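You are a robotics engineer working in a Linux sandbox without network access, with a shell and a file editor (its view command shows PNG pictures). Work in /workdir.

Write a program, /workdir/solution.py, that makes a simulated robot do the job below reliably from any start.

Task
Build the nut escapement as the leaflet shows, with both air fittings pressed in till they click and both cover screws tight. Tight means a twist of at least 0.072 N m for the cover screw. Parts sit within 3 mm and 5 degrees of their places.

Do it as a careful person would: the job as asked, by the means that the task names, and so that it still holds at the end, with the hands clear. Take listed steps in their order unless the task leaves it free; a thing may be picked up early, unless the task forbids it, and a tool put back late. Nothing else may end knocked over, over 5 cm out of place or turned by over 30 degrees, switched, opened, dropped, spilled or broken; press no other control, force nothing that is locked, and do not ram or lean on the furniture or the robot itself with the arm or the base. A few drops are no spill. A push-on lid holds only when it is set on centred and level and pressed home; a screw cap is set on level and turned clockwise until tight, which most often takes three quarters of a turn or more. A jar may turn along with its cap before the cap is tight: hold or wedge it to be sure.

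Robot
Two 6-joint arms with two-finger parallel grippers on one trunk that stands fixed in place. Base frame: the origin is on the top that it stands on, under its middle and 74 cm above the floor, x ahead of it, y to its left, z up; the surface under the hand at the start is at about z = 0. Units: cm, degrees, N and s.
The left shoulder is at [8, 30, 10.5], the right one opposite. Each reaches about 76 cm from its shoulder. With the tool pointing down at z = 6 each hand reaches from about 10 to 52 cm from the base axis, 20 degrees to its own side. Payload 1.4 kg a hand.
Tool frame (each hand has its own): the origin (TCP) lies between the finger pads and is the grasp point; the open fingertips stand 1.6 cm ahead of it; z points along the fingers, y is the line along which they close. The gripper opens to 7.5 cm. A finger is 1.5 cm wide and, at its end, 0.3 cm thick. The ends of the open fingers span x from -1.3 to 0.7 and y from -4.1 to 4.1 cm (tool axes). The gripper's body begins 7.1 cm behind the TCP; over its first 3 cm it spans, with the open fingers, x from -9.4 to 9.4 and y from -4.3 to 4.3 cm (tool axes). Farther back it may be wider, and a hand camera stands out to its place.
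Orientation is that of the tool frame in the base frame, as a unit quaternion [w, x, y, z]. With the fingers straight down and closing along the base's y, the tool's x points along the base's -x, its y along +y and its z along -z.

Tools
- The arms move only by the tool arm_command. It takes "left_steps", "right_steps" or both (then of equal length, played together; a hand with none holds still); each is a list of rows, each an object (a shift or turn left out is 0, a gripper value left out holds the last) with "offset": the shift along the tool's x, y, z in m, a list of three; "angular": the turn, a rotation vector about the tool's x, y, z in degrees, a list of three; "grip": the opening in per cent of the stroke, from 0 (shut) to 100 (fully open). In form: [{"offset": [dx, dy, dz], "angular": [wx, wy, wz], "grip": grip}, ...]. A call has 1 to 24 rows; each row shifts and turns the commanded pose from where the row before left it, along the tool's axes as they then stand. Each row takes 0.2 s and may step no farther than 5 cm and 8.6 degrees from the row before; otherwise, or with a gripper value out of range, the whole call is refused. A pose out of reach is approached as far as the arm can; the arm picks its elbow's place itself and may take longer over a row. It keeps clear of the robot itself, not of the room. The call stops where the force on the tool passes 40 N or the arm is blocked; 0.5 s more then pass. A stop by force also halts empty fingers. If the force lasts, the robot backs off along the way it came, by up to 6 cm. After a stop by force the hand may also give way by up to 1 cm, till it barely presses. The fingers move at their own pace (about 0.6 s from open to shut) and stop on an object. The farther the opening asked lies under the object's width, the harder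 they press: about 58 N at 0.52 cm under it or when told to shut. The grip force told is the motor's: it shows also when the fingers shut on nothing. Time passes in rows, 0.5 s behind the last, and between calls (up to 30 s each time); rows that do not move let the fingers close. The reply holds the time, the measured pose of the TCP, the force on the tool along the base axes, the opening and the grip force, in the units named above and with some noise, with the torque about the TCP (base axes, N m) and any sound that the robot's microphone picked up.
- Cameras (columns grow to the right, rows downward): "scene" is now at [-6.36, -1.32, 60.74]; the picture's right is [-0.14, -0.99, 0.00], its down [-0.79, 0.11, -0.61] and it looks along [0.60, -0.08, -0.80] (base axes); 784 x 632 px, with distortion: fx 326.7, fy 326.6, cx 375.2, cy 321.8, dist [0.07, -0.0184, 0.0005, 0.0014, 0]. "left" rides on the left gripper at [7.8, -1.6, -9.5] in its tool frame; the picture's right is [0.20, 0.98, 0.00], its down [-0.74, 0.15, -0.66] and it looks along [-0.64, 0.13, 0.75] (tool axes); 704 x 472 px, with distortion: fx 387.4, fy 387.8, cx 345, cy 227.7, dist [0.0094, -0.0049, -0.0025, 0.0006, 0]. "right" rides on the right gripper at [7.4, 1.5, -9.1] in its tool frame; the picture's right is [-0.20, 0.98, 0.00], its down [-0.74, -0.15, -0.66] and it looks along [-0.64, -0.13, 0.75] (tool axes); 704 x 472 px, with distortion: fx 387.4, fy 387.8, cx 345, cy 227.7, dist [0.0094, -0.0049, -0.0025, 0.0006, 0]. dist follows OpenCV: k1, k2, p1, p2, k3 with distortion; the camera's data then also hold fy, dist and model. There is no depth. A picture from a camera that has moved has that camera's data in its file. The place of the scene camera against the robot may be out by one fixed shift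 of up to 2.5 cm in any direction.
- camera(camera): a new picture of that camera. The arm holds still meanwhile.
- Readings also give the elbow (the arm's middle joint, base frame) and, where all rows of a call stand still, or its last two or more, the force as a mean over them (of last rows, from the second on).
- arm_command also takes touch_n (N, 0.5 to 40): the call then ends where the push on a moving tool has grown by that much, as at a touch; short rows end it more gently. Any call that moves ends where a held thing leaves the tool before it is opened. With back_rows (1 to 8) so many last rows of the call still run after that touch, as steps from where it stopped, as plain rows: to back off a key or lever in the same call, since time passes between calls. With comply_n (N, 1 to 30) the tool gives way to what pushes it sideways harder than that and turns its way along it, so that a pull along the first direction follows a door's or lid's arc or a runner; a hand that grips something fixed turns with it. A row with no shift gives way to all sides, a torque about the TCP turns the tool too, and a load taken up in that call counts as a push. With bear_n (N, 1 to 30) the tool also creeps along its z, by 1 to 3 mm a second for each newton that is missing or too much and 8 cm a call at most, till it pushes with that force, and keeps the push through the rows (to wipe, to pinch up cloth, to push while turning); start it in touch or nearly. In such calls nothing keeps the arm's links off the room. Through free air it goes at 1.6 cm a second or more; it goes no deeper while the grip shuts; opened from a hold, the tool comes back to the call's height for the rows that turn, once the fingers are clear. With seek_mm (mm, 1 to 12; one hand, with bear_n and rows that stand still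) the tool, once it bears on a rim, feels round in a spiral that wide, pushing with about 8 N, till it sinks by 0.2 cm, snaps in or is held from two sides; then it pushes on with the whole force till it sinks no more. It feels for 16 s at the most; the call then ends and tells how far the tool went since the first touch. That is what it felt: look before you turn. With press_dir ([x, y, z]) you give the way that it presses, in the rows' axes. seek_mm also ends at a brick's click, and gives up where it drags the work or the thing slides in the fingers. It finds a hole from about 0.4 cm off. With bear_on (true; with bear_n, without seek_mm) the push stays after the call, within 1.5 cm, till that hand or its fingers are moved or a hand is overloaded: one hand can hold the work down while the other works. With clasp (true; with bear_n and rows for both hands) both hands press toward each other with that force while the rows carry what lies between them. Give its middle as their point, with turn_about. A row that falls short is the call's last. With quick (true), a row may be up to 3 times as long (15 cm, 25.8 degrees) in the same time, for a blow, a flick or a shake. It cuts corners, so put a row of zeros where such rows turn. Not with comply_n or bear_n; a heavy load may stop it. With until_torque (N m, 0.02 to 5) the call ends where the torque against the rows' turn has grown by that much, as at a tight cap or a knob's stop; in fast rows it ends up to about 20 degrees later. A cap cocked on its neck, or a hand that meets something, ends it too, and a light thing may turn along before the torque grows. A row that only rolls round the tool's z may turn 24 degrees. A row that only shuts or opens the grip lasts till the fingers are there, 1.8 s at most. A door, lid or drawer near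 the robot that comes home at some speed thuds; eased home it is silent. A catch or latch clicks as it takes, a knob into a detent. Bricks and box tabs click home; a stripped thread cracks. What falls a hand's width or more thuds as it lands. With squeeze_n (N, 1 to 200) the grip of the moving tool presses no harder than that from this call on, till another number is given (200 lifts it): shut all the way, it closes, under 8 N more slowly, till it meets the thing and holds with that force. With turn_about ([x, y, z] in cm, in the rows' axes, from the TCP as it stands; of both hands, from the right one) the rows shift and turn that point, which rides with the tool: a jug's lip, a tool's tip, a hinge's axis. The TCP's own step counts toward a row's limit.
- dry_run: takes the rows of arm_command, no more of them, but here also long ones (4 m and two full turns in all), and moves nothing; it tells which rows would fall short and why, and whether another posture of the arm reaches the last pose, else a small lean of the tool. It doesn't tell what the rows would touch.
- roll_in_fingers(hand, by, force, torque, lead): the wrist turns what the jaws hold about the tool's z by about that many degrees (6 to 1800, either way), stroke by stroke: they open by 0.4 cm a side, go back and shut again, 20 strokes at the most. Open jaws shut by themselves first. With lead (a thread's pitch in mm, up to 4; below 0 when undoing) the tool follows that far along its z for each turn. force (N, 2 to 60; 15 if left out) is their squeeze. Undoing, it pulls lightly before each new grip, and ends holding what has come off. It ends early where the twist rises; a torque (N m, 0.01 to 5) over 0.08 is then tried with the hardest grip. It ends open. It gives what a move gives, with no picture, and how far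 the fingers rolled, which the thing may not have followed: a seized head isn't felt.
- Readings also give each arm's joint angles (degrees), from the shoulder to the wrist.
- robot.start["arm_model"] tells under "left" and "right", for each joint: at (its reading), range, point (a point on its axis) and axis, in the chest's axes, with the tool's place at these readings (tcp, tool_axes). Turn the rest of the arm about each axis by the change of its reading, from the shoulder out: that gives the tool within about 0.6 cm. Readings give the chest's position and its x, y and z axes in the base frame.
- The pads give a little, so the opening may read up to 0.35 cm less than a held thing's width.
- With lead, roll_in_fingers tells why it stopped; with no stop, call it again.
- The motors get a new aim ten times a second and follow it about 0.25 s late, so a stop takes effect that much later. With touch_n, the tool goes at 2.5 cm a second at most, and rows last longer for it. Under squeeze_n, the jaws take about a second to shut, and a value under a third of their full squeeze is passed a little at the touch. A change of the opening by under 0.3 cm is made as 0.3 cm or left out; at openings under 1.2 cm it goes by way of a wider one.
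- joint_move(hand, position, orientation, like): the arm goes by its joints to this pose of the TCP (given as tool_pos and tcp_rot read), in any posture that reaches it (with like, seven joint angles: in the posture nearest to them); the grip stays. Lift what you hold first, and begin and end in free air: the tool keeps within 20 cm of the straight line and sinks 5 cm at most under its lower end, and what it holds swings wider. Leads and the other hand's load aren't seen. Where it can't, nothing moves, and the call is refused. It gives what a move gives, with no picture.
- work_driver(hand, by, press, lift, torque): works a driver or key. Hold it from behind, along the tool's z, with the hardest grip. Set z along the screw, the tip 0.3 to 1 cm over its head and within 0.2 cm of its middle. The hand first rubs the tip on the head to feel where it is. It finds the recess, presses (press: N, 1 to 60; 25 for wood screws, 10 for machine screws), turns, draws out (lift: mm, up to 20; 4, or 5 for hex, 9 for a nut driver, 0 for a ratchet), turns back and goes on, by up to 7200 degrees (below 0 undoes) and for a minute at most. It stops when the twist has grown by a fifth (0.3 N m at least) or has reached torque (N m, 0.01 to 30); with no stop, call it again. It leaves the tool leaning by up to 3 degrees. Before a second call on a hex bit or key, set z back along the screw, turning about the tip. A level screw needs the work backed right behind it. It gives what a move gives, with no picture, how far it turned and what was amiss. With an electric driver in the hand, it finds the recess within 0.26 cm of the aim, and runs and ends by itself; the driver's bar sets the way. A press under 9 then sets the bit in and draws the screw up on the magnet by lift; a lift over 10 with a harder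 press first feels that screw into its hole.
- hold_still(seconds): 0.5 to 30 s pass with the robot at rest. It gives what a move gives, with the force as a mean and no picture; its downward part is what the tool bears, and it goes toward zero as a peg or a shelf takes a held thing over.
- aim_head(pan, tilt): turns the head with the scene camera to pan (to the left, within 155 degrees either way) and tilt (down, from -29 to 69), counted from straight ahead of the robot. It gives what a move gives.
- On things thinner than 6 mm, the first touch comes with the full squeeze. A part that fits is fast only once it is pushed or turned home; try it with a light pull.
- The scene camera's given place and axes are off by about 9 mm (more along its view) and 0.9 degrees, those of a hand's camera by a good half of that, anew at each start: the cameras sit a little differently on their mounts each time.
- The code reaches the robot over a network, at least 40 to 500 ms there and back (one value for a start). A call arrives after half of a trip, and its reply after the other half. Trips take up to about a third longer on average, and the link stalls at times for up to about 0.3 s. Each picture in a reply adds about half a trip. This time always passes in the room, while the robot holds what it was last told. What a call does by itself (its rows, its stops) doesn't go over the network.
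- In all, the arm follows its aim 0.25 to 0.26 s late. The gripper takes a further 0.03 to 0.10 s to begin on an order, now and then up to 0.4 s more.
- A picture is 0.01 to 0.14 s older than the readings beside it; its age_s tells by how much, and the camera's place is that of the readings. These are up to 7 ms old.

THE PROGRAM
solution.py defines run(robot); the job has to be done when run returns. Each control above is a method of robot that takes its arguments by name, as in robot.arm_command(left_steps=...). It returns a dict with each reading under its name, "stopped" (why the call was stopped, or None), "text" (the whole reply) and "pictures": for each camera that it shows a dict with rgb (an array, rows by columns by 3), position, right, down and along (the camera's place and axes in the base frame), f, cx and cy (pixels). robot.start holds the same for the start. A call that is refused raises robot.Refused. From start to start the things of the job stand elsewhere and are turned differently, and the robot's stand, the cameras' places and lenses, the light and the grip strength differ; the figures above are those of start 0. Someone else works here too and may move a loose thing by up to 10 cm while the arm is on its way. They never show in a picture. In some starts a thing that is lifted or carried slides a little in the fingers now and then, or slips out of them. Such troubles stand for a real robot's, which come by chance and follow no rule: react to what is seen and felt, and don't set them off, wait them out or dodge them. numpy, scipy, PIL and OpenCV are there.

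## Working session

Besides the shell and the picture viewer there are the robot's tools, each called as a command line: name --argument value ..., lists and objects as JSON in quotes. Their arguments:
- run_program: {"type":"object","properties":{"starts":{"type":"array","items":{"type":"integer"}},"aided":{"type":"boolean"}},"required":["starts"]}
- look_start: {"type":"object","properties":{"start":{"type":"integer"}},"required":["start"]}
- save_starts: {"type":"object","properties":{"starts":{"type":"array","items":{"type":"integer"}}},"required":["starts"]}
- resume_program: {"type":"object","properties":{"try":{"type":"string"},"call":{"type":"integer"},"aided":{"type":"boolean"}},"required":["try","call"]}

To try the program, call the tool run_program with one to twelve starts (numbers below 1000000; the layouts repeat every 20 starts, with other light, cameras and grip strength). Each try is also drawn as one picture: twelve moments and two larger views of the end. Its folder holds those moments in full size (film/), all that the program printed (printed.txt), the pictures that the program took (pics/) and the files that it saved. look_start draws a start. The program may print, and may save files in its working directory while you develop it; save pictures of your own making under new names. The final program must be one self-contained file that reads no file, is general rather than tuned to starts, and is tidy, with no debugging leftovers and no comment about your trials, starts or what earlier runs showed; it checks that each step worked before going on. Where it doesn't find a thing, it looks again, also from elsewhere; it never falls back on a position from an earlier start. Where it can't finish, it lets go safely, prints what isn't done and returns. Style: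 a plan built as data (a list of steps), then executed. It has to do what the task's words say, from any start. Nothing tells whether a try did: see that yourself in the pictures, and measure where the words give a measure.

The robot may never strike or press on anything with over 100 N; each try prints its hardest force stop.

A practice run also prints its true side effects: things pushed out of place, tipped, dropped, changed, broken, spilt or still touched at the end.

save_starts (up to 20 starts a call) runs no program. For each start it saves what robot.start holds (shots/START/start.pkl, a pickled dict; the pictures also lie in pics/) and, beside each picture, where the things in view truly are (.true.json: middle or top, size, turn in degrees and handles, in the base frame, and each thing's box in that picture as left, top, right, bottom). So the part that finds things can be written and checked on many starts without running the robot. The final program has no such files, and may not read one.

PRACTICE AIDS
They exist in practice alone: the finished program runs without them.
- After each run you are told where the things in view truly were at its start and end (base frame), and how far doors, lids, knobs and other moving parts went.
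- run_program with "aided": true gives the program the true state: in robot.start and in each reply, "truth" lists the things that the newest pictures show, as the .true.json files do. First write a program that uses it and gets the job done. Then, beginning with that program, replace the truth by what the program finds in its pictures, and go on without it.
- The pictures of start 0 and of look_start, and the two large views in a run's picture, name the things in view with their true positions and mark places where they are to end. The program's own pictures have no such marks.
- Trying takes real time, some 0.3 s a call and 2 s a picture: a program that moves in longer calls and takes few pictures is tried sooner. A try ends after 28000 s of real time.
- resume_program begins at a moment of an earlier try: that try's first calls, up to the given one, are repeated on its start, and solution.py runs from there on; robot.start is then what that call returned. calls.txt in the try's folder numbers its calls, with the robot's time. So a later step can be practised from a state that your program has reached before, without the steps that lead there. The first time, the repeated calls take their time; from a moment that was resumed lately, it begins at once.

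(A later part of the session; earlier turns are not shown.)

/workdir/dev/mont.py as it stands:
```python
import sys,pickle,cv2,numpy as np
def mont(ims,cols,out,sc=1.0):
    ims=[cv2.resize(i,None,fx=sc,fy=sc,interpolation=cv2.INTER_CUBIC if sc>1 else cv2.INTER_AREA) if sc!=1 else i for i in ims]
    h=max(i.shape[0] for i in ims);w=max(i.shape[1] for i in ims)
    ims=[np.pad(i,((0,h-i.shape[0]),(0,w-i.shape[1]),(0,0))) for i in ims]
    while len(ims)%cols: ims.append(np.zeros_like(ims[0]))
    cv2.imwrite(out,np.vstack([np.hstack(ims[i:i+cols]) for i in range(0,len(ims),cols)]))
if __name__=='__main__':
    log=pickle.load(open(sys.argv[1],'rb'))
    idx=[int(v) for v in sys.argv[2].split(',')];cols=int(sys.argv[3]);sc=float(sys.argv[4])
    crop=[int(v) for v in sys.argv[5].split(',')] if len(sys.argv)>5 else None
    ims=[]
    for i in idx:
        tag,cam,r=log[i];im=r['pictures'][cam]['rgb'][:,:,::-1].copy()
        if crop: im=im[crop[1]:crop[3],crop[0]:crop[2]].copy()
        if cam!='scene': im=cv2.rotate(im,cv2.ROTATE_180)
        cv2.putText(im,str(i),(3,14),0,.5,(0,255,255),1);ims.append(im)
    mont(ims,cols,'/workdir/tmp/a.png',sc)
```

```bash
cd /workdir/dev; cat x_debug.py lf.sh st.py; for d in ../runs/029_*; do echo $d; grep -E "SETBACK|leant|Trace|Error" $d/log.txt | sed -E 's/ \[.*//' | tr '\n' ';' | cut -c1-700; echo; done
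```

```text
import pickle,time,traceback,warnings
np.set_printoptions(suppress=True,linewidth=220,precision=2)
LOG=open('log.txt','w');DBG={'n':0,'items':[],'shot':None,'w':None}
def log(*a):
    w=DBG['w'];t=max(x.reply['time'] for x in w.arms) if w else 0
    print('%6.1f #%d'%(t,DBG['n']),*a,file=LOG,flush=True)
def _flush():
    sh=DBG['shot']
    if sh is None: return
    im=cv2.resize(sh.picture.rgb[:,:,::-1],None,fx=2,fy=2,interpolation=cv2.INTER_CUBIC)
    for k,(view,T) in enumerate(DBG['items']):
        for u in view.edges(T)[2]:
            c=(u+.5)*2-.5;cv2.circle(im,(int(c[0]*16),int(c[1]*16)),12,[(0,255,0),(255,0,255),(0,255,255),(255,255,0)][k%4],-1,cv2.LINE_AA,4)
    if sh.arm: im=cv2.rotate(im,cv2.ROTATE_180)
    cv2.putText(im,str(DBG['n']),(5,28),0,1,(0,255,255),2);cv2.imwrite('o%03d.jpg'%DBG['n'],im,[1,88]);DBG['items']=[];DBG['shot']=None
def wrapm(cls,name,before=None,after=None):
    f=getattr(cls,name)
    def g(self,*a,**k):
        if before: before(self,*a,**k)
        r=f(self,*a,**k)
        if after: after(r,self,*a,**k)
        return r
    setattr(cls,name,g)
def _state(w):
    return dict(values=w.errors.values.copy(),spread=w.errors.spread.copy(),anchor=w.base_anchor,mats=w.mats,bare=w.bare.copy(),
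        things={n:(t.pose,t.stance,t.on_base,t.confirmed,t.last_spot,t.lifted) for n,t in w.things.items()},
        arms=[(a.joints.copy(),a.play,a.opening,a.camera,a.held and (a.held.thing.name,a.held.pose,a.held.settled,a.held.grip.__dict__),a.shoulder) for a in w.arms])
def _look(r,self,arm=None):
    _flush();DBG['n']+=1;DBG['shot']=r;p=r.picture
    d=dict(rgb=cv2.imencode('.png',p.rgb)[1],f=p.focal[0],fy=p.focal[1],cx=p.centre[0],cy=p.centre[1],dist=p.lens,position=r.stated[:3,3],right=r.stated[:3,0],down=r.stated[:3,1],along=r.stated[:3,2])
    pickle.dump(dict(pic=d,cam=arm.side if arm else 'scene',state=_state(self.world)),open('s%03d.pkl'%DBG['n'],'wb'))
wrapm(Worker,'look',after=_look)
def fs(s): return 'sup %.2f in %.2f out %.2f vis %.2f'%(s.match.support,s.inner,s.outer,s.match.in_sight)
def _acc(r,self,th,s):
    if s.shot is DBG['shot']: DBG['items'].append((s.view,s.match.seen))
    log('  seen',th.name,th.middle,'yaw %.0f tilt %.0f'%(yaw_of(th.pose),tilt_of(th.pose)),fs(s),'loose'*(s.stance is None))
wrapm(World,'accept',after=_acc)
def _base(r,self,s):
    DBG['items'].append((s.view,s.match.seen));log('  base',s.change,fs(s),'n',s.match.count,'sd',np.sqrt(np.diag(s.match.spread))[:3].round(3).tolist())
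wrapm(World,'take_base',after=_base)
wrapm(Thing,'forget',before=lambda self:traceback.extract_stack()[-3].name in('sits','close_on') or log('  forget',self.name))
def _screw(arm,thing):
    c=thing.middle;t=sorted([t for t in arm.reply.get('truth') or () if t['name']=='cover screw'],key=lambda t:norm(c-t['centre']))[:1]
    return [(t['centre'][2],t['yaw']) for t in t]
DBG['screw']=_screw
wrapm(World,'shows',after=lambda r,self,shot,th,seat:th in self.screws and log('  shows',r[0],r[1] is not None and twist_of(inverse(seat)@r[1])))
def tru(th,P,w):
    key=th.name.split()[-1];T=[t for t in DBG.get('truth') or () if t['name'].split()[-1]==key]
    if not T: return ''
    c=apply(P,th.shape.middle);t=min(T,key=lambda t:norm(c-t['centre']));b=w.base.pose
    k=[t for t in DBG['truth0'] if t['name']=='escapement base'];bt=flat(*(k[0]['centre'][:2] if k else b[:2,3]),yaw=k[0]['yaw'] if k else -90)
    return 'true err %s tilt %.1f/%d'%((apply(inverse(b),c)-apply(inverse(bt),t['centre'])).round(2),tilt_of(P),t['tilt'])
def _meas(r,self,shot):
    DBG['items'].append((r[0],r[1].seen));o=self.__dict__.setdefault('_first',self.settled);c=shift(*-PAD)
    log('  held',self.thing.name,twist_of(c@self.pose@inverse(c@o)),'sup %.2f n %d'%(r[1].support,r[1].count),'open',shot.arm.opening,tru(self.thing,shot.arm.true_pose()@self.pose,DBG['w']))
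wrapm(Held,'measure',after=_meas)
def _sits(r,self,shot,th,seats):
    if th.pose is None: return log('SITS',th.name,r)
    T=inverse(shot.camera())@th.pose;v=self.view(shot,th,th.pose);DBG['items'].append((v,T));seat=max(seats,key=lambda e:np.trace(e[:3,:3].T@th.pose[:3,:3]))
    log('SITS',th.name,r,twist_of(inverse(seat)@th.pose),'sup %.2f'%fit([v],T,T,FIXED*.01,1).support)
wrapm(World,'sits',after=_sits)
def _fitted(r,self,shot,th):
    DBG['items'].append((self.view(shot,th,th.pose),inverse(shot.camera())@th.pose));log('  host',th.name,twist_of(th.on_base))
wrapm(World,'locate_fitted',after=_fitted)
def _call(r,self,control,**k):
    DBG['calls']=DBG.get('calls',0)+1
    DBG.setdefault('moves',[]).append((self.side,r['time'],self.aim.copy(),self.joints.copy(),self.held and self.held.thing.name,len(k.get(self.side+'_steps',())),self.force,self.opening))
    extra=[l for l in r['text'].split('\n') if l and not l.startswith(('left','right','chest','head pan','time','stopped','stops so'))]
    if r['stopped'] or control not in('arm_command','joint_move') or extra: log('  CALL',control,r['stopped'],'|',extra)
wrapm(Arm,'call',after=_call)
wrapm(Arm,'trim',before=lambda self,*a:DBG.update(c0=DBG.get('calls',0)),after=lambda r,self,g,p,t,n=5:log('  trim',bool(r),DBG['calls']-DBG['c0'],self.miss(g,p),*(('bias',self.lag[:,0],'fr',self.lag[:,1]) if not r else ())))
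wrapm(Worker,'height_over',after=lambda r,self,arm,seat:DBG.get('hc')!=DBG['calls'] and not DBG.update(hc=DBG['calls']) and log('  height %.2f'%r,'off',twist_of(inverse(seat)@arm.true_pose()@arm.held.pose),'lag',arm.aim-arm.joints,'F',arm.force))
def _nm(r,self,th,*a): log('  plan',th.name,r[0] and (r[0].arm.side,r[0].grip.point,'tilt %.0f'%tilt_of(th.pose@r[0].tool@turn(X,180)),r[0].arm.links_for(th.pose@r[0].tool).round()),r[2],None if r[2] else r[1][:3,3])
wrapm(Planner,'next_move',after=_nm)
wrapm(Worker,'feel_rim',before=lambda self,a,*k:DBG.update(hp=a.held.pose),after=lambda r,self,a,*k:log('  feel',(a.held.pose-DBG['hp'])[:3,3]))
for _n in('put_on','slide_in','close_on','set_down','enter','let_go','recover','sweep','press_in','screw_in'):
    if hasattr(Worker,_n): wrapm(Worker,_n,before=lambda self,*a,_n=_n,**k:log(_n.upper()))
wrapm(Worker,'close_on',after=lambda r,self,th,g:log('  closed',r,g.arm.opening,g.grip.width))
wrapm(Arm,'meets_robot',after=lambda r,self,T:r and log('  BARRED'))
wrapm(Planner,'better_hold',after=lambda r,self,*a:log('  better_hold',r is not None and r[:3,3]))
wrapm(Worker,'__init__',after=lambda r,self,robot:DBG.update(w=self.world))
wrapm(Setback,'__init__',before=lambda self,m:log('SETBACK',m))
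_run=run
def run(robot):
    t0=time.process_time();cam=robot.camera;DBG['truth0']=list(robot.start.get('truth') or ())
    def camera(**k):
        r=cam(**k);DBG['truth']=r.get('truth');DBG['truth0']+=[t for t in r.get('truth') or () if t['name']=='escapement base'];return r
    robot.camera=camera
    try: _run(robot)
    except Exception: log(traceback.format_exc());print(traceback.format_exc()[-600:])
    pickle.dump(DBG.get('moves'),open('moves.pkl','wb'));_flush();w=DBG['w'];print('fitted',sum(t.fitted for t in w.things.values()),'pics',DBG['n'],'cpu %.0f'%(time.process_time()-t0))
#!/bin/sh
# lf.sh run pattern t0 t1
grep -E "$2|SETBACK|CALL" /workdir/runs/$1*/log.txt | awk -v a=${3:-0} -v b=${4:-99999} '$1>=a && $1<=b' | sed 's/  */ /g; s/array//g; s/\[ /[/g; s/ \]/]/g; s/first /1/; s/second /2/; s/[()]//g; s/\.,/,/g; s/,//g' | cut -c1-${5:-150}
from dbg import *
from h_run import *
class Rob:
    def __init__(s,start): s.start=start
_start=pickle.load(open('/workdir/shots/0/start.pkl','rb'))
def state(run,n):
    """worker, shot as they were just after look n"""
    d=pickle.load(open(glob.glob(f'/workdir/runs/{run}*')[0]+f'/s{n:03d}.pkl','rb'));s=d['state']
    k=Worker(Rob(_start));w=k.world
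    w.errors.values,w.errors.spread,w.base_anchor,w.mats,w.bare=s['values'],s['spread'],s['anchor'],s['mats'],s['bare']
    for n_,(p,st,ob,c,ls,*lf) in s['things'].items():
        t=w.things[n_];t.pose,t.stance,t.on_base,t.confirmed,t.last_spot=p,st,ob,c,ls;t.lifted=bool(lf and lf[0]) or ob is not None
    for a,(q,pl,op,cam,h,sh) in zip(w.arms,s['arms']):
        a.joints,a.play,a.opening,a.camera,a.shoulder=q,pl,op,cam,sh;a.aim=q.copy();a.reading=tool_pose(sh,q)
        if h:
            g=Grip((0,0,0),X,1);g.__dict__.update(h[3]);a.held=Held(w.things[h[0]],g,h[1]);a.held.settled=h[2]
    pic=dict(d['pic']);pic['rgb']=cv2.imdecode(pic['rgb'],1)
    arm={'left':w.arms[0],'right':w.arms[1]}.get(d['cam'])
    return k,Shot(pic,w.mats[d['cam']],w.errors,w.arms,arm)
../runs/029_start48
 214.2 #23 SETBACK the plate doesn't go in; 215.8 #23 SETBACK the plate slipped out of the fingers; 285.4 #32 SETBACK the first rail slipped out of the fingers; 941.7 #91 SETBACK the cover slipped out of the fingers;

../runs/029_start54
1323.3 #96 SETBACK the second screw doesn't sit in its place;1597.1 #124 SETBACK the second screw isn't tight;1847.5 #153 SETBACK the second screw isn't tight;2105.6 #182 SETBACK the second screw isn't tight;2333.0 #211 SETBACK the second screw isn't tight;2579.1 #240 SETBACK the second screw isn't tight;

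../runs/029_start56
 144.4 #16 SETBACK the plate slipped out of the fingers; 210.8 #22 SETBACK the fingers missed the plate; 239.6 #26 SETBACK the fingers missed the plate; 275.0 #30 SETBACK the plate can't be seated as it is held; 278.6 #30 SETBACK the plate slipped out of the fingers;

../runs/029_start58
 351.6 #45 SETBACK the second rail can't be grasped where it lies; 449.1 #58 SETBACK the second rail can't be grasped where it lies; 505.6 #64 SETBACK the second rail can't be grasped where it lies; 562.5 #70 SETBACK the second rail can't be grasped where it lies; 617.0 #76 SETBACK the second rail can't be grasped where it lies; 688.2 #84 SETBACK the second rail can't be grasped where it lies;

../runs/029_start60
 818.5 #66 SETBACK the cover slipped out of the fingers;1340.8 #88 SETBACK the second screw doesn't sit in its place;1749.8 #105 SETBACK the sensor doesn't sit in its place;1963.1 #140 SETBACK the sensor can't be grasped where it lies;2173.3 #171 SETBACK the sensor is nowhere to be seen;2311.3 #189 SETBACK the sensor is nowhere to be seen;2616.1 #223 SETBACK the sensor is nowhere to be seen;2791.0 #248 SETBACK the sensor is nowhere to be seen;

../runs/029_start62
 292.6 #30 SETBACK the guide slipped out of the fingers;

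../runs/029_start64
 733.9 #75 SETBACK the second fitting can't be grasped where it lies;

../runs/029_start67
 363.9 #40 SETBACK the shuttle doesn't sit in its place; 700.7 #69 SETBACK the second fitting doesn't sit in its place; 854.7 #80 SETBACK the second fitting doesn't sit in its place;

../runs/029_start70
2287.9 #131 SETBACK the sensor can't be grasped where it lies;2395.6 #149 SETBACK the sensor can't be grasped where it lies;

../runs/029_start73
1809.4 #143 SETBACK the sensor can't be grasped where it lies;

../runs/029_start75

../runs/029_start79
```

```bash
cd /workdir/dev; sh lf.sh 029_start60 "held|SITS|ENTER|RECOVER|LET_GO|height|closed|plan|host|PUT_ON|SCREW" 740 1000 190 | head -n 60
```

```text
 750.8 #61 height -0.11 off [0.18 -0.08 -0.11 -0.21 0.08 -0.12] lag [-0.48 1.32 0.2 0.07 -0.78 -1.24] F [-0.1 1.3 2.4]
 750.8 #61 LET_GO
 756.9 #62 SITS 2fitting True [-0.05 -0.04 0. 0.04 -0.09 4.63] sup 0.94
 764.3 #63 host 2fitting [4.48 6.13 3.83 0.13 -0.04 -55.61]
 771.0 #63 closed True 1.12 1.15
 778.5 #63 CALL arm_command None | ['heard: snap']
 780.5 #63 LET_GO
 785.3 #64 SITS 2fitting True [-0.04 -0.01 0. -0.01 -0.04 -0.19] sup 0.87
 794.6 #65 plan cover 'left' [0.  0.  0.4] 'tilt 10' [-0 26 97 55 10 54.] True None
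 811.4 #66 closed True 4.73 4.8
 811.4 #66 ENTER
 818.5 #66 CALL arm_command stopped in row 13 left hand: the held thing left the tool; the commanded pose is now the measured one | []
 818.5 #66 SETBACK the cover slipped out of the fingers
 818.5 #66 RECOVER
 833.5 #67 SITS cover True [-0.06 -0.14 -0.04 -0.14 0.01 -0.22] sup 0.62
 837.6 #68 plan 1screw 'right' [0.  0.  3.65] 'tilt 10' [1 25 89 51 -0 -8.] True None
 857.1 #69 closed True 0.77 0.88
 857.1 #69 ENTER
 865.7 #70 held 1screw [-0.02 0.04 0.01 -0.82 -0.22 0.18] sup 0.74 n 69 open 0.77 true err [0.03 0.06 -0.02] tilt 1.2/4
 865.7 #70 host cover [-2.79 -3.4 3.56 -0.1 -0.01 -0.22]
 877.3 #71 held 1screw [0. 0.02 -0.08 -0.73 -7.5 0.16] sup 0.81 n 64 open 0.77 true err [-0.15 0.15 0.03] tilt 8.3/2
 877.3 #71 host cover [-2.79 -3.4 3.56 -0.1 -0.01 -0.22]
 889.6 #72 held 1screw [0.14 0.04 -0.2 -1.7 1.07 0.34] sup 0.85 n 69 open 0.77 true err [0.12 -0.15 0.14] tilt 8.2/7
 889.6 #72 host cover [-2.79 -3.4 3.56 -0.1 -0.01 -0.22]
 904.1 #72 height 2.46 off [0.05 0.22 2.46 1.25 0.08 0.14] lag [-0.2 1.27 -0.07 0.3 0.93 0.77] F [-0.9 -2.4 0.9]
 905.8 #72 height 2.49 off [0.07 0.2 2.49 -0.3 -0.02 -0.01] lag [-0.77 -0.16 0.95 -2.39 -0.12 0.85] F [0.6 3.2 5.6]
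 909.6 #72 height 2.21 off [-0.07 0.02 2.21 0.11 0.17 0.12] lag [-0.63 1.11 -1.46 -1.02 0.88 -0.35] F [-2.7 -2.3 -1.2]
 911.3 #72 height 1.46 off [0.12 0.06 1.46 0.29 -0.06 -0.09] lag [-0.21 1.01 0.59 -1.43 -0.07 0.71] F [0.5 -0.2 4.2]
 913.0 #72 height 1.40 off [0.04 0.1 1.4 0.3 0.1 0.05] lag [-0.75 1.37 1.74 -2.94 0.92 -0.55] F [0.6 3. 10.9]
 916.7 #72 height 1.52 off [-0.05 0.03 1.52 -0.38 0.12 0.07] lag [-0.62 -0.56 0.37 -1.32 0.91 -0.41] F [1.2 3. 1.4]
 918.4 #72 height 1.40 off [0.07 -0. 1.4 -0.39 -0.2 -0.06] lag [-0.03 1.88 0.98 -1.99 0.08 0.88] F [1.1 0.5 9.4]
 922.1 #72 height 1.42 off [-0.01 -0.01 1.42 -0.39 0.33 0.27] lag [-0.25 1.8 0.72 -1.65 0.7 -0.38] F [0.4 1.1 7.4]
 923.7 #72 height 1.38 off [0.08 0.02 1.38 -0.39 0.09 0.08] lag [-0.84 1.96 1.08 -2.18 -0.23 0.86] F [0.1 -0.6 9.2]
 927.5 #72 height 1.41 off [0.01 0.02 1.41 -0.35 -0.01 0.15] lag [-0.64 1.84 0.71 -1.71 1.05 -0.37] F [-1.4 0.4 6.5]
 929.2 #72 height 1.38 off [0. 0.02 1.38 -0.4 -0. 0.02] lag [-0.63 1.98 1.08 -2.19 1.02 0.99] F [0.2 0.7 9.2]
 932.9 #72 height 1.38 off [0.01 -0. 1.38 -0.43 -0.01 -0.38] lag [-0.67 2.02 1.34 -2.46 0.94 0.6] F [0.1 0.8 10.6]
 934.5 #72 height 1.39 off [0.06 -0.03 1.39 -0.52 -0.15 0.06] lag [-0.64 2.03 1.11 -2.14 0.04 -0.48] F [0.2 1.8 10.7]
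 938.2 #72 height 1.36 off [0. -0.06 1.36 -0.8 0.37 -0.22] lag [-0.26 2.51 1.82 -3.09 0.54 0.6] F [0.5 -0.5 13.2]
 939.9 #72 height 1.38 off [0.04 -0.06 1.38 -0.83 0.26 0.14] lag [-0.87 2.28 0.84 -1.84 -0.4 -0.55] F [-0.1 0.4 9.3]
 939.9 #72 LET_GO
 944.8 #73 SITS 1screw True [-0.11 -0.04 0.01 0.07 -0.28 3.39] sup 0.90
 950.9 #74 host 1screw [-2.73 -4.95 1.33 -0.34 -0.33 -136.83]
 959.9 #75 host 1screw [-2.73 -4.95 1.33 -0.34 -0.33 -136.83]
```

```bash
cd /workdir/dev; cat c_vision.py
```

```text
from b_shape import *


# ---------------------------------------------------------------------------
# Pictures, and fitting a shape's edges to them
# ---------------------------------------------------------------------------

# Each colour's range of warmth, greenness and brightness, as logarithms counted from the mat's.
COLOURS = {"mat": ((-0.25, 0.2), (-0.15, 0.15), (-9, 9)),
           "grey": ((0.2, 0.9), (-0.13, 0.13), (-9, 9)),
           "chrome": ((0.15, 0.9), (-0.13, 0.13), (-9, 9)),
           "light": ((0.3, 0.95), (-0.13, 0.13), (-0.2, 9)),
           "dark": ((0.2, 0.85), (-0.13, 0.13), (-9, 0.3)),
           "brass": ((0.95, 9), (0.09, 9), (-9, 9)),
           "amber": ((0.75, 1.9), (0.02, 0.35), (-9, 0.4)),
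           "brown": ((0.85, 1.8), (-0.2, 0.05), (-9, 9)),
           "red": ((0.8, 9), (-9, -0.25), (-9, 9)),
           "orange": ((1.3, 9), (-0.38, 0.2), (-0.3, 9)),
           "blue": ((-9, -0.2), (-0.25, 0.35), (-9, 9))}
COLOUR_INDEX = {name: index for index, name in enumerate(COLOURS)}
DIRECTIONS = 8


def tones(rgb):
    red, green, blue = np.log(cv2.GaussianBlur(rgb.astype(np.float32), (0, 0), 0.7) + 6).transpose(2, 0, 1)
    return np.stack([red - blue, green - blue - 0.55 * (red - blue), (red + green + blue) / 3])


def mat_tone(rgb):
    """The tone of the blue mat, which fills much of the picture."""
    values = tones(rgb).reshape(3, -1)
    bluish = values[0] < np.percentile(values[0], 12) + 0.1
    return np.median(values[:, bluish], axis=1)


class Picture:
    def __init__(self, data, mat):
        self.rgb, self.mat = data["rgb"], mat
        self.focal = np.array([data["f"], data.get("fy", data["f"])])
        self.centre = np.array([data["cx"], data["cy"]])
        self.lens = np.array(data.get("dist", np.zeros(5)), float)
        self.size = np.array(self.rgb.shape[1::-1])
        self.image = cv2.GaussianBlur(self.rgb.astype(np.float32) / 255, (0, 0), 0.6)
        self.blind = np.zeros(self.rgb.shape[:2], np.uint8)

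    def project(self, points):
        """Pixels of points in the camera's frame."""
        depth = np.maximum(points[..., 2], 0.5)
        x, y = np.clip(points[..., 0] / depth, -3, 3), np.clip(points[..., 1] / depth, -3, 3)
        k1, k2, p1, p2, k3 = self.lens
        r = np.minimum(x * x + y * y, 2.6)
        bulge = 1 + r * (k1 + r * (k2 + r * k3))
        return self.centre + self.focal * np.stack([x * bulge + 2 * p1 * x * y + p2 * (r + 2 * x * x),
                                                    y * bulge + 2 * p2 * x * y + p1 * (r + 2 * y * y)], axis=-1)

    def rays(self, pixels):
        plane = ((np.array(pixels, float) - self.centre) / self.focal).reshape(-1, 1, 2)
        return np.c_[cv2.undistortPoints(plane, np.eye(3), self.lens).reshape(-1, 2), np.ones(len(plane))]

    def at(self, layer, pixels):
        columns, rows = np.clip(np.round(pixels), 0, self.size - 1).astype(int).T
        return layer[..., rows, columns]

    def shows(self, pixels):
        return ((pixels > 3) & (pixels < self.size - 4)).all(axis=-1) & (self.at(self.blind, pixels) == 0)

    def silhouette(self, shape, seen, margin=0):
        layer = np.zeros_like(self.blind)
        for block in shape.blocks:
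            corners = apply(seen, block.corners)
            if corners[:, 2].min() > 0.5:
                cv2.fillConvexPoly(layer, cv2.convexHull(np.round(self.project(corners)).astype(np.int32)), 1)
        return cv2.dilate(layer, np.ones((2 * margin + 1,) * 2, np.uint8))

    def colours(self):
        """For each colour, how well each pixel has it."""
        values = tones(self.rgb) - self.mat[:, None, None].astype(np.float32)
        layers = {name: np.min([np.clip(0.5 + np.minimum(value - low, high - value) / soft, 0, 1)
                                for value, (low, high), soft in zip(values, ranges, (0.16, 0.08, 0.4))], axis=0)
                  for name, ranges in COLOURS.items()}
        glare = np.clip((self.image[..., :2].min(axis=2) - 0.85) / 0.1, 0, 0.8)
        for name, alike in (("brass", glare), ("amber", glare), ("grey", glare), ("chrome", glare),
                            ("light", 0.7 * layers["grey"]), ("dark", 0.5 * layers["grey"])):
            layers[name] = np.maximum(layers[name], alike)
        return np.array(list(layers.values()))

    def slopes(self):
        """For each direction, how clearly each pixel lies on an edge with that normal."""
        across, down = (cv2.Sobel(self.image, -1, *order) / 8 for order in ((1, 0), (0, 1)))
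        xx, yy, xy = (across ** 2).sum(axis=2), (down ** 2).sum(axis=2), (across * down).sum(axis=2)
        contrast = (xx + yy) / (self.image.mean(axis=2) + 0.15) ** 2
        angle = np.arctan2(2 * xy, xx - yy)
        return np.array([contrast / (contrast + 0.07 ** 2) * np.maximum(np.cos(angle - 2 * np.pi * k / DIRECTIONS), 0) ** 2
                         for k in range(DIRECTIONS)], np.float32)

    def crossings(self, pixels, normals, reach):
        """Offsets and strengths of the strongest edges across each normal."""
        steps = np.arange(-reach - 1.5, reach + 1.6, 0.5)
        profile = sum(cv2.remap(self.image, ((pixels + aside * normals[:, ::-1] * (-1, 1))[:, None]
                                             + steps[:, None] * normals[:, None]).astype(np.float32),
                                None, cv2.INTER_CUBIC, borderMode=cv2.BORDER_REPLICATE) for aside in (-1, 0, 1)) / 3
        slope = np.linalg.norm(profile[:, 2:] - profile[:, :-2], axis=2)
        before, here, after = slope[:, :-2], slope[:, 1:-1], slope[:, 2:]
        peak = (here > before) & (here >= after)
        strength = peak * here / (profile[:, 2:-2].mean(axis=2) + 0.15)
        offset = steps[2:-2] + peak * 0.25 * (before - after) / np.minimum(before - 2 * here + after, -1e-9)
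        best = np.argsort(-strength, axis=1)[:, :5]
        return np.take_along_axis(offset, best, 1), np.take_along_axis(strength, best, 1)


class View:
    """A shape to be found in a picture, and the screens (shape and pose in the camera's frame) that may hide it."""

    def __init__(self, picture, shape, screens=()):
        self.picture, self.shape, self.screens = picture, shape, screens

    def scale(self, seen):
        """Pixels to the centimetre."""
        return self.picture.focal[0] / norm(apply(seen, self.shape.middle))

    def open_to_sight(self, points):
        clear = self.picture.shows(self.picture.project(points)) & (points[:, 2] > 2)
        for shape, seen in self.screens:
            back = inverse(seen)
            clear[clear] = ~shape.hides(back[:3, 3], apply(back, points[clear]), 0.06)
        return clear

    def edges(self, seen):
        """Points, weights, pixels and normals of the edges in sight, and their share of all that face the camera."""
        rows = self.shape.edges(inverse(seen)[:3, 3])
        points = apply(seen, rows[:, :3])
        pixels = self.picture.project(points)
        run = self.picture.project(points + 0.01 * rows[:, 3:6] @ seen[:3, :3].T) - pixels
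        keep = self.open_to_sight(points) & (np.linalg.norm(run, axis=1) * points[:, 2] > 0.002 * self.picture.focal[0])
        return rows[keep, :3], rows[keep, 6], pixels[keep], unit(run[keep])[:, ::-1] * (-1, 1), keep.sum() / max(len(keep), 1)

    def shifts(self, seen, points, normals):
        """How each edge point moves along its normal, in pixels, as the pose changes."""
        local = apply(seen, points)
        scaled = normals * self.picture.focal / local[:, 2:]
        along = np.c_[scaled, -(scaled * local[:, :2]).sum(axis=1) / local[:, 2]] @ seen[:3, :3]
        return np.c_[along, np.radians(np.cross(points, along))]

    def has_colours(self, seen, points, colours):
        """How well the points that are in sight show their colours, and those colours."""
        points = apply(seen, points)
        clear = self.open_to_sight(points)
        layers = self.picture.at(self.picture.colours, self.picture.project(points[clear]))
        return layers[[COLOUR_INDEX[colour] for colour in colours[clear]], np.arange(clear.sum())], colours[clear]

    def colouring(self, seen):
        """How well the silhouette has the shape's colours, its surroundings lack them, and the worst of them shows."""
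        outline = self.shape.outline(inverse(seen)[:3, 3])
        (inner, colours), (outer, _) = self.has_colours(seen, *outline[1:3]), self.has_colours(seen, *outline[3:])
        inner = np.maximum(inner, 0.5 * (colours == "chrome"))
        parts = [inner, 1 - outer] + [inner[colours == colour] for colour in set(colours)]
        means = [float(part.sum() + 0.5) / (len(part) + 1) for part in parts]
        return means[0], means[1], min(means[2:], default=0.0)

    def borrowed(self, seen):
        """The share of the edges in sight that run along edges of the screens."""
        _, weights, pixels, normals, _ = self.edges(seen)
        shared, reach = np.zeros(len(pixels), bool), 0.8 + 0.08 * self.scale(seen)
        for shape, placed in self.screens:
            _, _, others, their_normals, _ = View(self.picture, shape).edges(placed)
            offsets = others - pixels[:, None]
            shared |= ((np.abs((offsets * normals[:, None]).sum(axis=2)) < reach) & (np.abs(normals @ their_normals.T) > 0.97)
                       & (np.linalg.norm(offsets, axis=2) < reach + 0.25 * self.scale(seen))).any(axis=1)
        return float(weights @ shared / max(weights.sum(), 1.0))


class Match:
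    """A pose in the camera's frame, its spread, and the share of the edges that the picture bears out."""

    def __init__(self, seen, spread, support=0.0, in_sight=0.0, count=0):
        self.seen, self.spread, self.support, self.in_sight, self.count = seen, spread, support, in_sight, count


def nearest_edges(offsets, strengths, expected, blur):
    """The likely offset of each edge point and the trust in it."""
    odds = strengths ** 2 / (strengths ** 2 + 0.06 ** 2) * np.sqrt(np.minimum(strengths, 0.6))
    odds = odds * np.exp(-0.5 * ((offsets - expected[:, None]) / blur) ** 2)
    total = odds.sum(axis=1)
    return (odds * offsets).sum(axis=1) / np.maximum(total, 1e-12), total / (total + 0.03)


def fit(views, start, expected, spread, blur):
    """Moves a pose till the edges lie on the pictures' edges, starting from 'blur' pixels off."""
    seen, stiffness = start, np.linalg.inv(spread)
    for blur in np.geomspace(max(blur, 1.0), 0.7, 3 + int(2.2 * math.log(max(blur, 1.0)))):
        found = []
        for view in views:
            points, weights, pixels, normals, in_sight = view.edges(seen)
            if len(points) < 8:
                return Match(expected, spread)
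            found.append((view, points, weights, pixels, normals,
                          view.picture.crossings(pixels, normals, max(3, round(2.5 * blur)))))
        for _ in range(3):
            total, pull = stiffness.copy(), -stiffness @ twist_of(inverse(expected) @ seen)
            borne, weight = 0.0, 0.0
            for view, points, weights, pixels, normals, crossings in found:
                moved = ((view.picture.project(apply(seen, points)) - pixels) * normals).sum(axis=1)
                offset, trust = nearest_edges(*crossings, moved, blur)
                shifts = view.shifts(seen, points, normals)
                weighted = shifts.T * trust * weights / (2 * blur) ** 2
                total, pull = total + weighted @ shifts, pull + weighted @ (offset - moved)
                borne, weight = borne + trust @ weights, weight + weights.sum()
            seen = seen @ from_twist(np.linalg.solve(total, pull))
    return Match(seen, np.linalg.inv(total), borne / weight, in_sight, len(points))


def best_fit(views, expected, spread, tries=1):
    """The best of several fits that start scattered as widely as the pose is uncertain."""
    points, _, _, normals, _ = views[0].edges(expected)
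    if len(points) < 8:
        return Match(expected, spread)
    shifts = views[0].shifts(expected, points, normals)
    blur = math.sqrt(((shifts @ spread) * shifts).sum(axis=1).mean())
    scatter = np.random.default_rng(0).multivariate_normal(np.zeros(6), spread, tries)
    matches = [fit(views, expected, expected, spread, min(blur, 14.0))]
    for index, twist in enumerate(scatter[1:]):
        matches.append(fit(views, expected @ from_twist(twist * (index > 0)), expected, spread, min(blur / 2, 3 + index % 3 * 3)))
    return max(matches, key=lambda match: match.support * match.count ** 0.25
               * (1 - 0.002 * surprise(twist_of(inverse(expected) @ match.seen), spread)))


def surprise(change, spread):
    return float(change @ np.linalg.solve(spread, change))


def spread_of(*deviations):
    return np.diag(np.square(np.array(deviations, float)))


def carrier(relative):
    """What a small change of one frame does to another, which has the pose 'relative' in the first."""
    axes, origin = relative[:3, :3], relative[:3, 3]
    return np.block([[axes.T, axes.T @ np.radians(np.cross(np.eye(3), origin)).T], [np.zeros((3, 3)), axes.T]])


def carried(spread, relative):
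    return carrier(relative) @ spread @ carrier(relative).T


# ---------------------------------------------------------------------------
# Searching a picture for a shape that lies in a known way, anywhere and turned anyhow
# ---------------------------------------------------------------------------

TILE = 48


class Search:
    def __init__(self, picture, camera, taken, blind):
        """'camera' is the camera's pose; 'taken' marks the pixels of other things and 'blind' those of the robot."""
        self.picture, self.camera, self.blind = picture, camera, blind
        self.taken = np.maximum(taken, blind).astype(np.float32)
        self.stacks = {}

    def stack(self, step):
        """Edge layers, then colour layers, then layers for the lack of each colour, one cell to 'step' pixels."""
        if step not in self.stacks:
            free, seeing = 1 - self.taken, 1 - self.blind
            slopes = np.array([cv2.dilate(layer, np.ones((step | 1,) * 2, np.uint8)) for layer in self.picture.slopes])
            layers = np.vstack([(1.4 * slopes - 0.8 * slopes.mean(axis=0)) * seeing + 0.2 * (1 - seeing),
                                self.picture.colours * free + 0.4 * self.taken,
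                                (1 - self.picture.colours) * free + 0.7 * self.taken]).astype(np.float32)
            cells = np.array([cv2.GaussianBlur(cv2.blur(layer, (step | 1,) * 2)[::step, ::step], (0, 0), 0.6) for layer in layers])
            width = TILE // step
            padded = np.pad(cells, ((0, 0), (width, width), (width, width)), constant_values=0.25)
            self.stacks[step] = np.lib.stride_tricks.sliding_window_view(padded, (width, width), axis=(1, 2))
        return self.stacks[step]

    def on_plane(self, pixels, height):
        rays = self.picture.rays(pixels) @ self.camera[:3, :3].T
        return self.camera[:3, 3] + rays * (height - self.camera[2, 3]) / np.minimum(rays[:, 2:], -0.05)

    def scores(self, shape, placed, step):
        """How well the shape matches at each shift within a tile."""
        seen = inverse(self.camera) @ placed
        edges, inner, inner_colours, outer, outer_colours = shape.outline(inverse(seen)[:3, 3])
        pixels = self.picture.project(apply(seen, np.vstack([edges[:, :3], inner, outer, edges[:, :3] + 0.05 * edges[:, 3:6]])))
        run = pixels[-len(edges):] - pixels[:len(edges)]
        layers = np.r_[np.round(np.arctan2(run[:, 0], -run[:, 1]) / np.pi * DIRECTIONS).astype(int) % DIRECTIONS,
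                       [DIRECTIONS + COLOUR_INDEX[colour] for colour in inner_colours],
                       [DIRECTIONS + len(COLOURS) + COLOUR_INDEX[colour] for colour in outer_colours]].astype(int)
        weights = np.r_[0.5 * edges[:, 6] / edges[:, 6].sum(), np.full(len(inner), 0.33 / len(inner)),
                        np.full(len(outer), 0.17 / max(len(outer), 1))].astype(np.float32)
        stack = self.stack(step)
        cells = np.round(pixels[:-len(edges)] / step).astype(int) + TILE // step - TILE // step // 2
        columns, rows = np.clip(cells, 0, np.array(stack.shape[2:0:-1]) - 1).T
        return np.tensordot(weights, stack[layers, rows, columns], 1)

    def candidates(self, shape, lying, period, allowed, count):
        """The best poses, each 'lying' moved and turned in the plane; the looks repeat every 'period' degrees."""
        middle = apply(lying, shape.middle)
        lying = shift(-middle[0], -middle[1]) @ lying
        own = self.picture.colours[[COLOUR_INDEX[colour] for colour in set(shape.skin[2])]].max(axis=0) * (1 - self.taken)
        own, found = cv2.blur(own, (3, 3)), []
        for u, v in itertools.product(*(range(TILE // 2, size + TILE // 2, TILE) for size in self.picture.size)):
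            spot = self.on_plane([(u, v)], middle[2])[0]
            distance = norm(spot - self.camera[:3, 3])
            scale = self.picture.focal[0] / apply(inverse(self.camera), spot)[2]
            half = TILE // 2 + int(0.3 * shape.radius * scale)
            coloured = own[max(v - half, 0):v + half, max(u - half, 0):u + half]
            if not allowed(spot, 0.13 * distance) or (coloured > 0.5).sum() < min(0.25 * (shape.radius * scale) ** 2, 250):
                continue
            step = max(size for size in (1, 2, 3, 4, 6, 8) if size <= max(1, (0.12 + 0.04 * shape.radius) * scale))
            turns = np.arange(0, period, period / math.ceil(period / min(20, 3.2 * math.degrees(step / scale / shape.radius))))
            scores = np.array([self.scores(shape, flat(*spot[:2], yaw=yaw) @ lying, step) for yaw in turns])
            peaks = (scores == maximum_filter(scores, (3, 7, 7), mode=("wrap", "nearest", "nearest"))) & (scores > 0.8 * scores.max())
            for index, row, column in np.argwhere(peaks):
                pixel = np.array([u, v]) + (np.array([column, row]) - TILE // step // 2) * step
                found.append((scores[index, row, column], self.on_plane([pixel], middle[2])[0], turns[index]))
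        chosen = []
        for _, spot, yaw in sorted(found, key=lambda item: -item[0]):
            if len(chosen) < count and allowed(spot, 0.0) and all(
                    norm(spot - other) > 0.3 + 0.15 * shape.radius or abs(wrap((yaw - turned) * 360 / period)) * period / 360 > 25
                    for other, turned in chosen):
                chosen.append((spot, yaw))
        return [flat(*spot[:2], yaw=yaw) @ lying for spot, yaw in chosen]
```

```bash
cd /workdir/dev; cat mo.py | head -n 20; python3 mo.py 029_start60 66,67,68,70 2 0.5
```

```text
import sys,glob,cv2
from mont import mont
run=glob.glob(f'/workdir/runs/{sys.argv[1]}*')[0];ims=[]
for n in sys.argv[2].split(','):
    im=cv2.imread(f'{run}/o{int(n):03d}.jpg')
    if len(sys.argv)>5:
        x0,y0,x1,y1=map(int,sys.argv[5].split(','));im=im[y0:y1,x0:x1].copy();cv2.putText(im,n,(5,28),0,1,(0,255,255),2)
    ims.append(im)
mont(ims,int(sys.argv[3]),'/workdir/tmp/a.png',float(sys.argv[4]))
```

View /workdir/tmp/a.png

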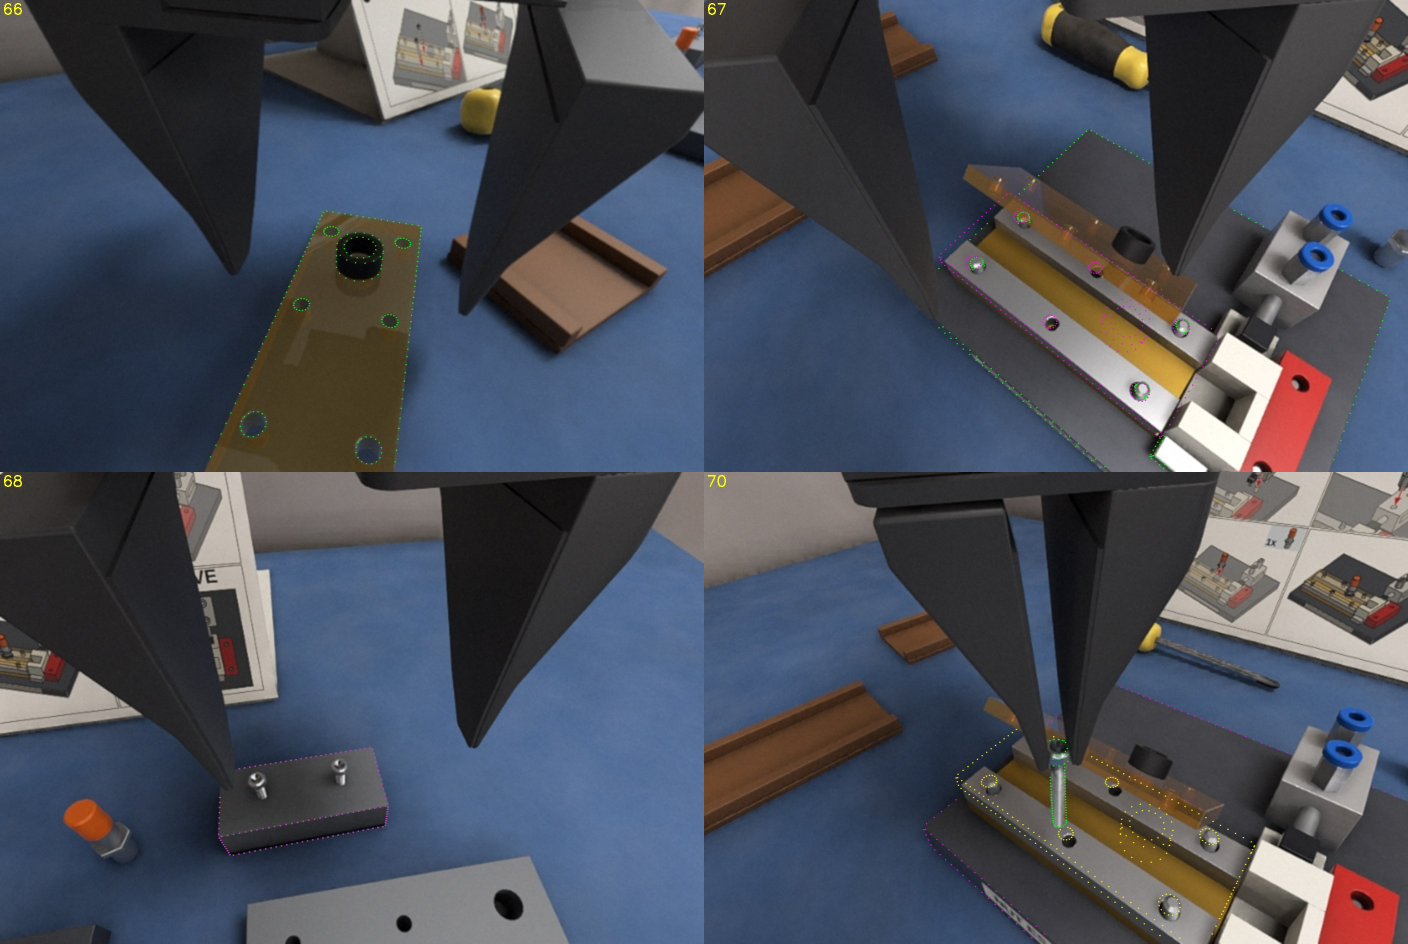

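```bash
cd /workdir/dev; sh lf.sh 029_start54 "held|SITS|ENTER|RECOVER|LET_GO|height|closed|plan|host|PUT_ON|SCREW|feel|shows|seen 2screw|seen second screw" 1230 1400 170 | head -n 50
```

```text
1230.3 #92 height 3.03 off [-0.44 0.37 3.03 0.94 1.07 -0.15] lag [-0.62 2.23 -0.31 0.48 -0.7 0.39] F [-3.6 1.8 5.6]
1236.2 #92 height 2.89 off [-0.61 0.28 2.9 1.13 1.34 0.24] lag [-0.61 1.69 -0.17 0.66 -1.08 -0.45] F [-3.2 0.8 3.9]
1236.2 #92 feel [0. 0. 0.]
1247.5 #92 height 2.95 off [-0.22 0.1 2.95 1.09 0.03 0.86] lag [-0.49 1.71 -1.26 0.39 0.51 -0.18] F [-3.5 0.9 2.]
1255.9 #92 height 2.89 off [-0.13 0.02 2.89 0.45 0.76 -0.64] lag [-0.18 2. -0.23 -0.5 0.15 0.33] F [-1.9 -1.2 4.8]
1257.2 #93 held 2screw [0.01 0.01 -0.19 0.39 7.98 0.05] sup 0.73 n 53 open 0.77 true err [0.81 0.1 0.08] tilt 7.8/20
1257.2 #93 host cover [-2.69 -3.2 3.63 0.01 0.16 -0.15]
1268.2 #94 held 2screw [-0.06 -0.04 0.1 -0.6 9.88 0.01] sup 0.66 n 55 open 0.77 true err [0.84 0.18 -0.31] tilt 1.6/28
1268.2 #94 host cover [-2.69 -3.19 3.64 0.01 0.16 -0.14]
1276.9 #95 held 2screw [-0.16 -0.01 0.23 -1.49 12.94 -0.08] sup 0.66 n 57 open 0.77 true err [0.86 0.17 -0.46] tilt 3.3/29
1276.9 #95 host cover [-2.68 -3.18 3.65 0. 0.16 -0.25]
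1287.7 #95 height 2.50 off [0.05 0.01 2.5 1.09 -0.6 -0.43] lag [-0.41 1.11 -1.23 -0.47 -0.38 0.54] F [-2.4 1.5 -0.5]
1289.1 #95 height 2.27 off [-0.11 -0.14 2.27 -0.6 0.43 0.01] lag [-0.49 0.12 0.54 -1.28 0.41 -0.73] F [3.3 0.4 4.6]
1292.6 #95 height 2.20 off [-0.21 -0.1 2.2 -0.42 0.53 -0.37] lag [-0.42 1.44 -0.08 -0.41 0.24 0.43] F [-2.2 0.5 3.]
1294.2 #95 height 2.02 off [-0.34 -0.13 2.02 -0.42 0.89 0.11] lag [0.33 1.65 0.7 -1.27 -1.08 -0.55] F [0.2 -1.6 5.8]
1297.7 #95 height 2.00 off [-0.46 -0.07 2. -0.22 1.15 -0.07] lag [0.25 1.39 -0.01 -0.36 -0.4 0.75] F [-1.7 0.1 3.7]
1299.2 #95 height 1.78 off [-0.64 -0.08 1.78 -0.24 1.69 -0.12] lag [0.19 1.6 0.53 -0.88 -1.89 0.68] F [-0.4 -0.9 4.7]
1302.7 #95 height 1.71 off [-0.7 -0.12 1.72 -0.13 1.78 0.49] lag [0.25 1.43 0.33 -0.59 -0.99 -0.18] F [-1.5 -1. 4.2]
1304.2 #95 height 1.60 off [-0.74 -0.11 1.6 -0.17 1.88 -0.08] lag [0.22 1.52 0.81 -1.07 -2.09 0.73] F [-0.7 -1.8 6.3]
1307.7 #95 height 1.57 off [-0.77 -0.1 1.58 -0.15 1.99 -0.08] lag [0.17 1.43 0.37 -0.51 -1.19 0.7] F [-1.5 -1.1 4.7]
1309.2 #95 height 1.41 off [-0.78 -0.2 1.41 -0.38 2.01 0.03] lag [0.22 1.59 0.6 -0.68 -2.11 -0.66] F [0.1 -2.6 5.1]
1312.7 #95 height 0.91 off [-0.71 -0.16 0.92 -0.23 1.81 -0.05] lag [0.23 1.37 0.32 -0.39 -0.99 0.72] F [-1.7 -0.4 3.8]
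1314.2 #95 height 0.81 off [-0.68 -0.22 0.81 -0.35 1.71 -0.06] lag [0.2 1.38 0.38 -0.39 -1.86 0.72] F [0.3 -1.8 4.7]
1317.7 #95 height -0.33 off [-0.47 -0.33 -0.33 -0.59 0.98 0.4] lag [-0.36 1.29 0.19 -0.22 -0.07 -0.19] F [-0.8 0.9 3.8]
1319.2 #95 height 0.32 off [-0.03 0.04 0.32 0.01 0.08 -0.05] lag [0.21 -0.48 -2.12 1.1 -0.52 0.72] F [-0.1 -1.1 -2.9]
1319.2 #95 LET_GO
1323.3 #96 shows False [-0.02 0.08 -0.44 -0.8 -1.38 -0.78]
1323.3 #96 SITS 2screw False [-0.02 0.08 -0.44 -0.8 -1.38 -0.78] sup 0.76
1323.3 #96 SETBACK the 2screw doesn't sit in its place
1323.3 #96 RECOVER
1330.1 #97 shows True [-0.02 0.05 -0.01 -0.11 -0.04 2.11]
1330.1 #97 SITS 2screw True [-0.02 0.05 -0.01 -0.11 -0.04 2.11] sup 0.72
1335.9 #98 host 2screw [-2.66 -1.61 1.4 -0.26 0.23 -158.13]
1344.2 #99 host 2screw [-2.62 -1.63 1.4 -0.28 0.25 -158.13]
```

```bash
cd /workdir/dev; sh lf.sh 029_start58 "rail|SITS|ENTER|RECOVER|LET_GO|closed|plan|PUT_ON|BARRED" 50 360 170 | head -n 60
```

```text
 58.8 #11 seen 1rail [25.13 46.46 1.67] yaw 97 tilt 0 sup 0.91 in 0.85 out 0.98 vis 0.60 
 58.8 #11 seen 2rail [31.38 2.46 1.71] yaw 35 tilt 0 sup 0.66 in 0.75 out 0.59 vis 0.97 
 88.9 #12 seen 1rail [24.98 46.95 1.69] yaw 97 tilt 0 sup 0.95 in 0.79 out 0.98 vis 0.52 
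 95.9 #13 seen 1rail [24.93 46.71 1.68] yaw 97 tilt 0 sup 0.95 in 0.81 out 0.97 vis 0.79 
 99.7 #14 seen 1rail [24.98 46.83 1.67] yaw 97 tilt 0 sup 0.94 in 0.80 out 0.93 vis 0.65 
 99.7 #14 plan plate 'left' [0.  0.  0.4] 'tilt 10' [74 0 129 57 6 -23.] True None
 113.8 #15 closed True 4.79 4.8
 113.8 #15 ENTER
 140.0 #17 LET_GO
 146.6 #18 SITS plate True [-0.04 0.04 0.01 0.02 -0.03 0.03] sup 0.96
 153.0 #19 seen 1rail [24.95 46.79 1.68] yaw 97 tilt 0 sup 0.95 in 0.80 out 0.96 vis 0.98 
 153.0 #19 plan 1rail 'left' [0.  0.  0.5] 'tilt 0' [50 5 121 51 2 -47.] True None
 159.9 #20 seen 1rail [24.98 46.91 1.68] yaw 97 tilt 0 sup 0.94 in 0.97 out 0.99 vis 0.95 
 167.7 #20 closed True 1.48 1.5
 167.7 #20 ENTER
 179.5 #21 held 1rail [0.04 0.02 -0. 0.07 -0.22 0.28] sup 0.93 n 123 open 1.48 true err [0.09 0.12 -0.03] tilt 0.4/1
 183.2 #22 held 1rail [0.04 0.02 0. 0.19 -0.24 0.29] sup 0.93 n 123 open 1.48 true err [0.11 0.04 0.06] tilt 0.7/0
 192.4 #22 LET_GO
 198.8 #23 SITS 1rail True [0. -0.04 0.01 0.21 0.01 -0.09] sup 0.93
 202.9 #24 forget 2rail
 202.9 #24 forget 2rail
 202.9 #25 forget 2rail
 209.1 #26 forget 2rail
 216.8 #27 forget 2rail
 223.2 #28 forget 2rail
 223.2 #29 seen 2rail [62.66 45.95 0.68] yaw 12 tilt 90 sup 0.83 in 0.66 out 0.98 vis 0.49 
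 223.2 #29 plan 2rail None True None
 244.5 #30 forget 2rail
 244.5 #30 forget 2rail
 251.5 #31 seen 2rail [56.38 38.42 1.88] yaw 80 tilt 3 sup 0.69 in 0.94 out 0.95 vis 0.67 loose
 251.5 #31 plan 2rail None True None
 257.6 #32 forget 2rail
 257.6 #32 forget 2rail
 266.9 #33 seen 2rail [61.98 44.89 1.57] yaw 20 tilt 0 sup 0.72 in 0.99 out 0.92 vis 0.37 
 266.9 #33 plan 2rail None True None
 271.1 #34 forget 2rail
 271.1 #34 forget 2rail
 271.1 #35 forget 2rail
 280.4 #36 forget 2rail
 286.7 #37 seen 2rail [61.84 45.6 1.76] yaw -150 tilt 0 sup 0.76 in 0.94 out 0.99 vis 0.34 
 286.7 #37 plan 2rail None True None
 294.0 #38 forget 2rail
 294.0 #38 forget 2rail
 299.6 #39 forget 2rail
 304.6 #40 forget 2rail
 312.0 #41 forget 2rail
 318.2 #42 forget 2rail
 318.2 #43 forget 2rail
 318.2 #44 seen 2rail [58.17 0.66 0.82] yaw -8 tilt 90 sup 0.85 in 0.99 out 0.98 vis 0.97 
 318.2 #44 plan 2rail None True None
 351.6 #45 forget 2rail
 351.6 #45 seen 2rail [45.64 18.51 0.87] yaw -100 tilt 51 sup 0.64 in 0.64 out 1.00 vis 0.78 loose
 351.6 #45 plan 2rail None True None
 351.6 #45 SETBACK the 2rail can't be grasped where it lies
 351.6 #45 RECOVER
```

```bash
cd /workdir/dev; python3 mo.py 029_start58 19,25,26,29,44,45 2 0.5
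```

```text
(no output)
```

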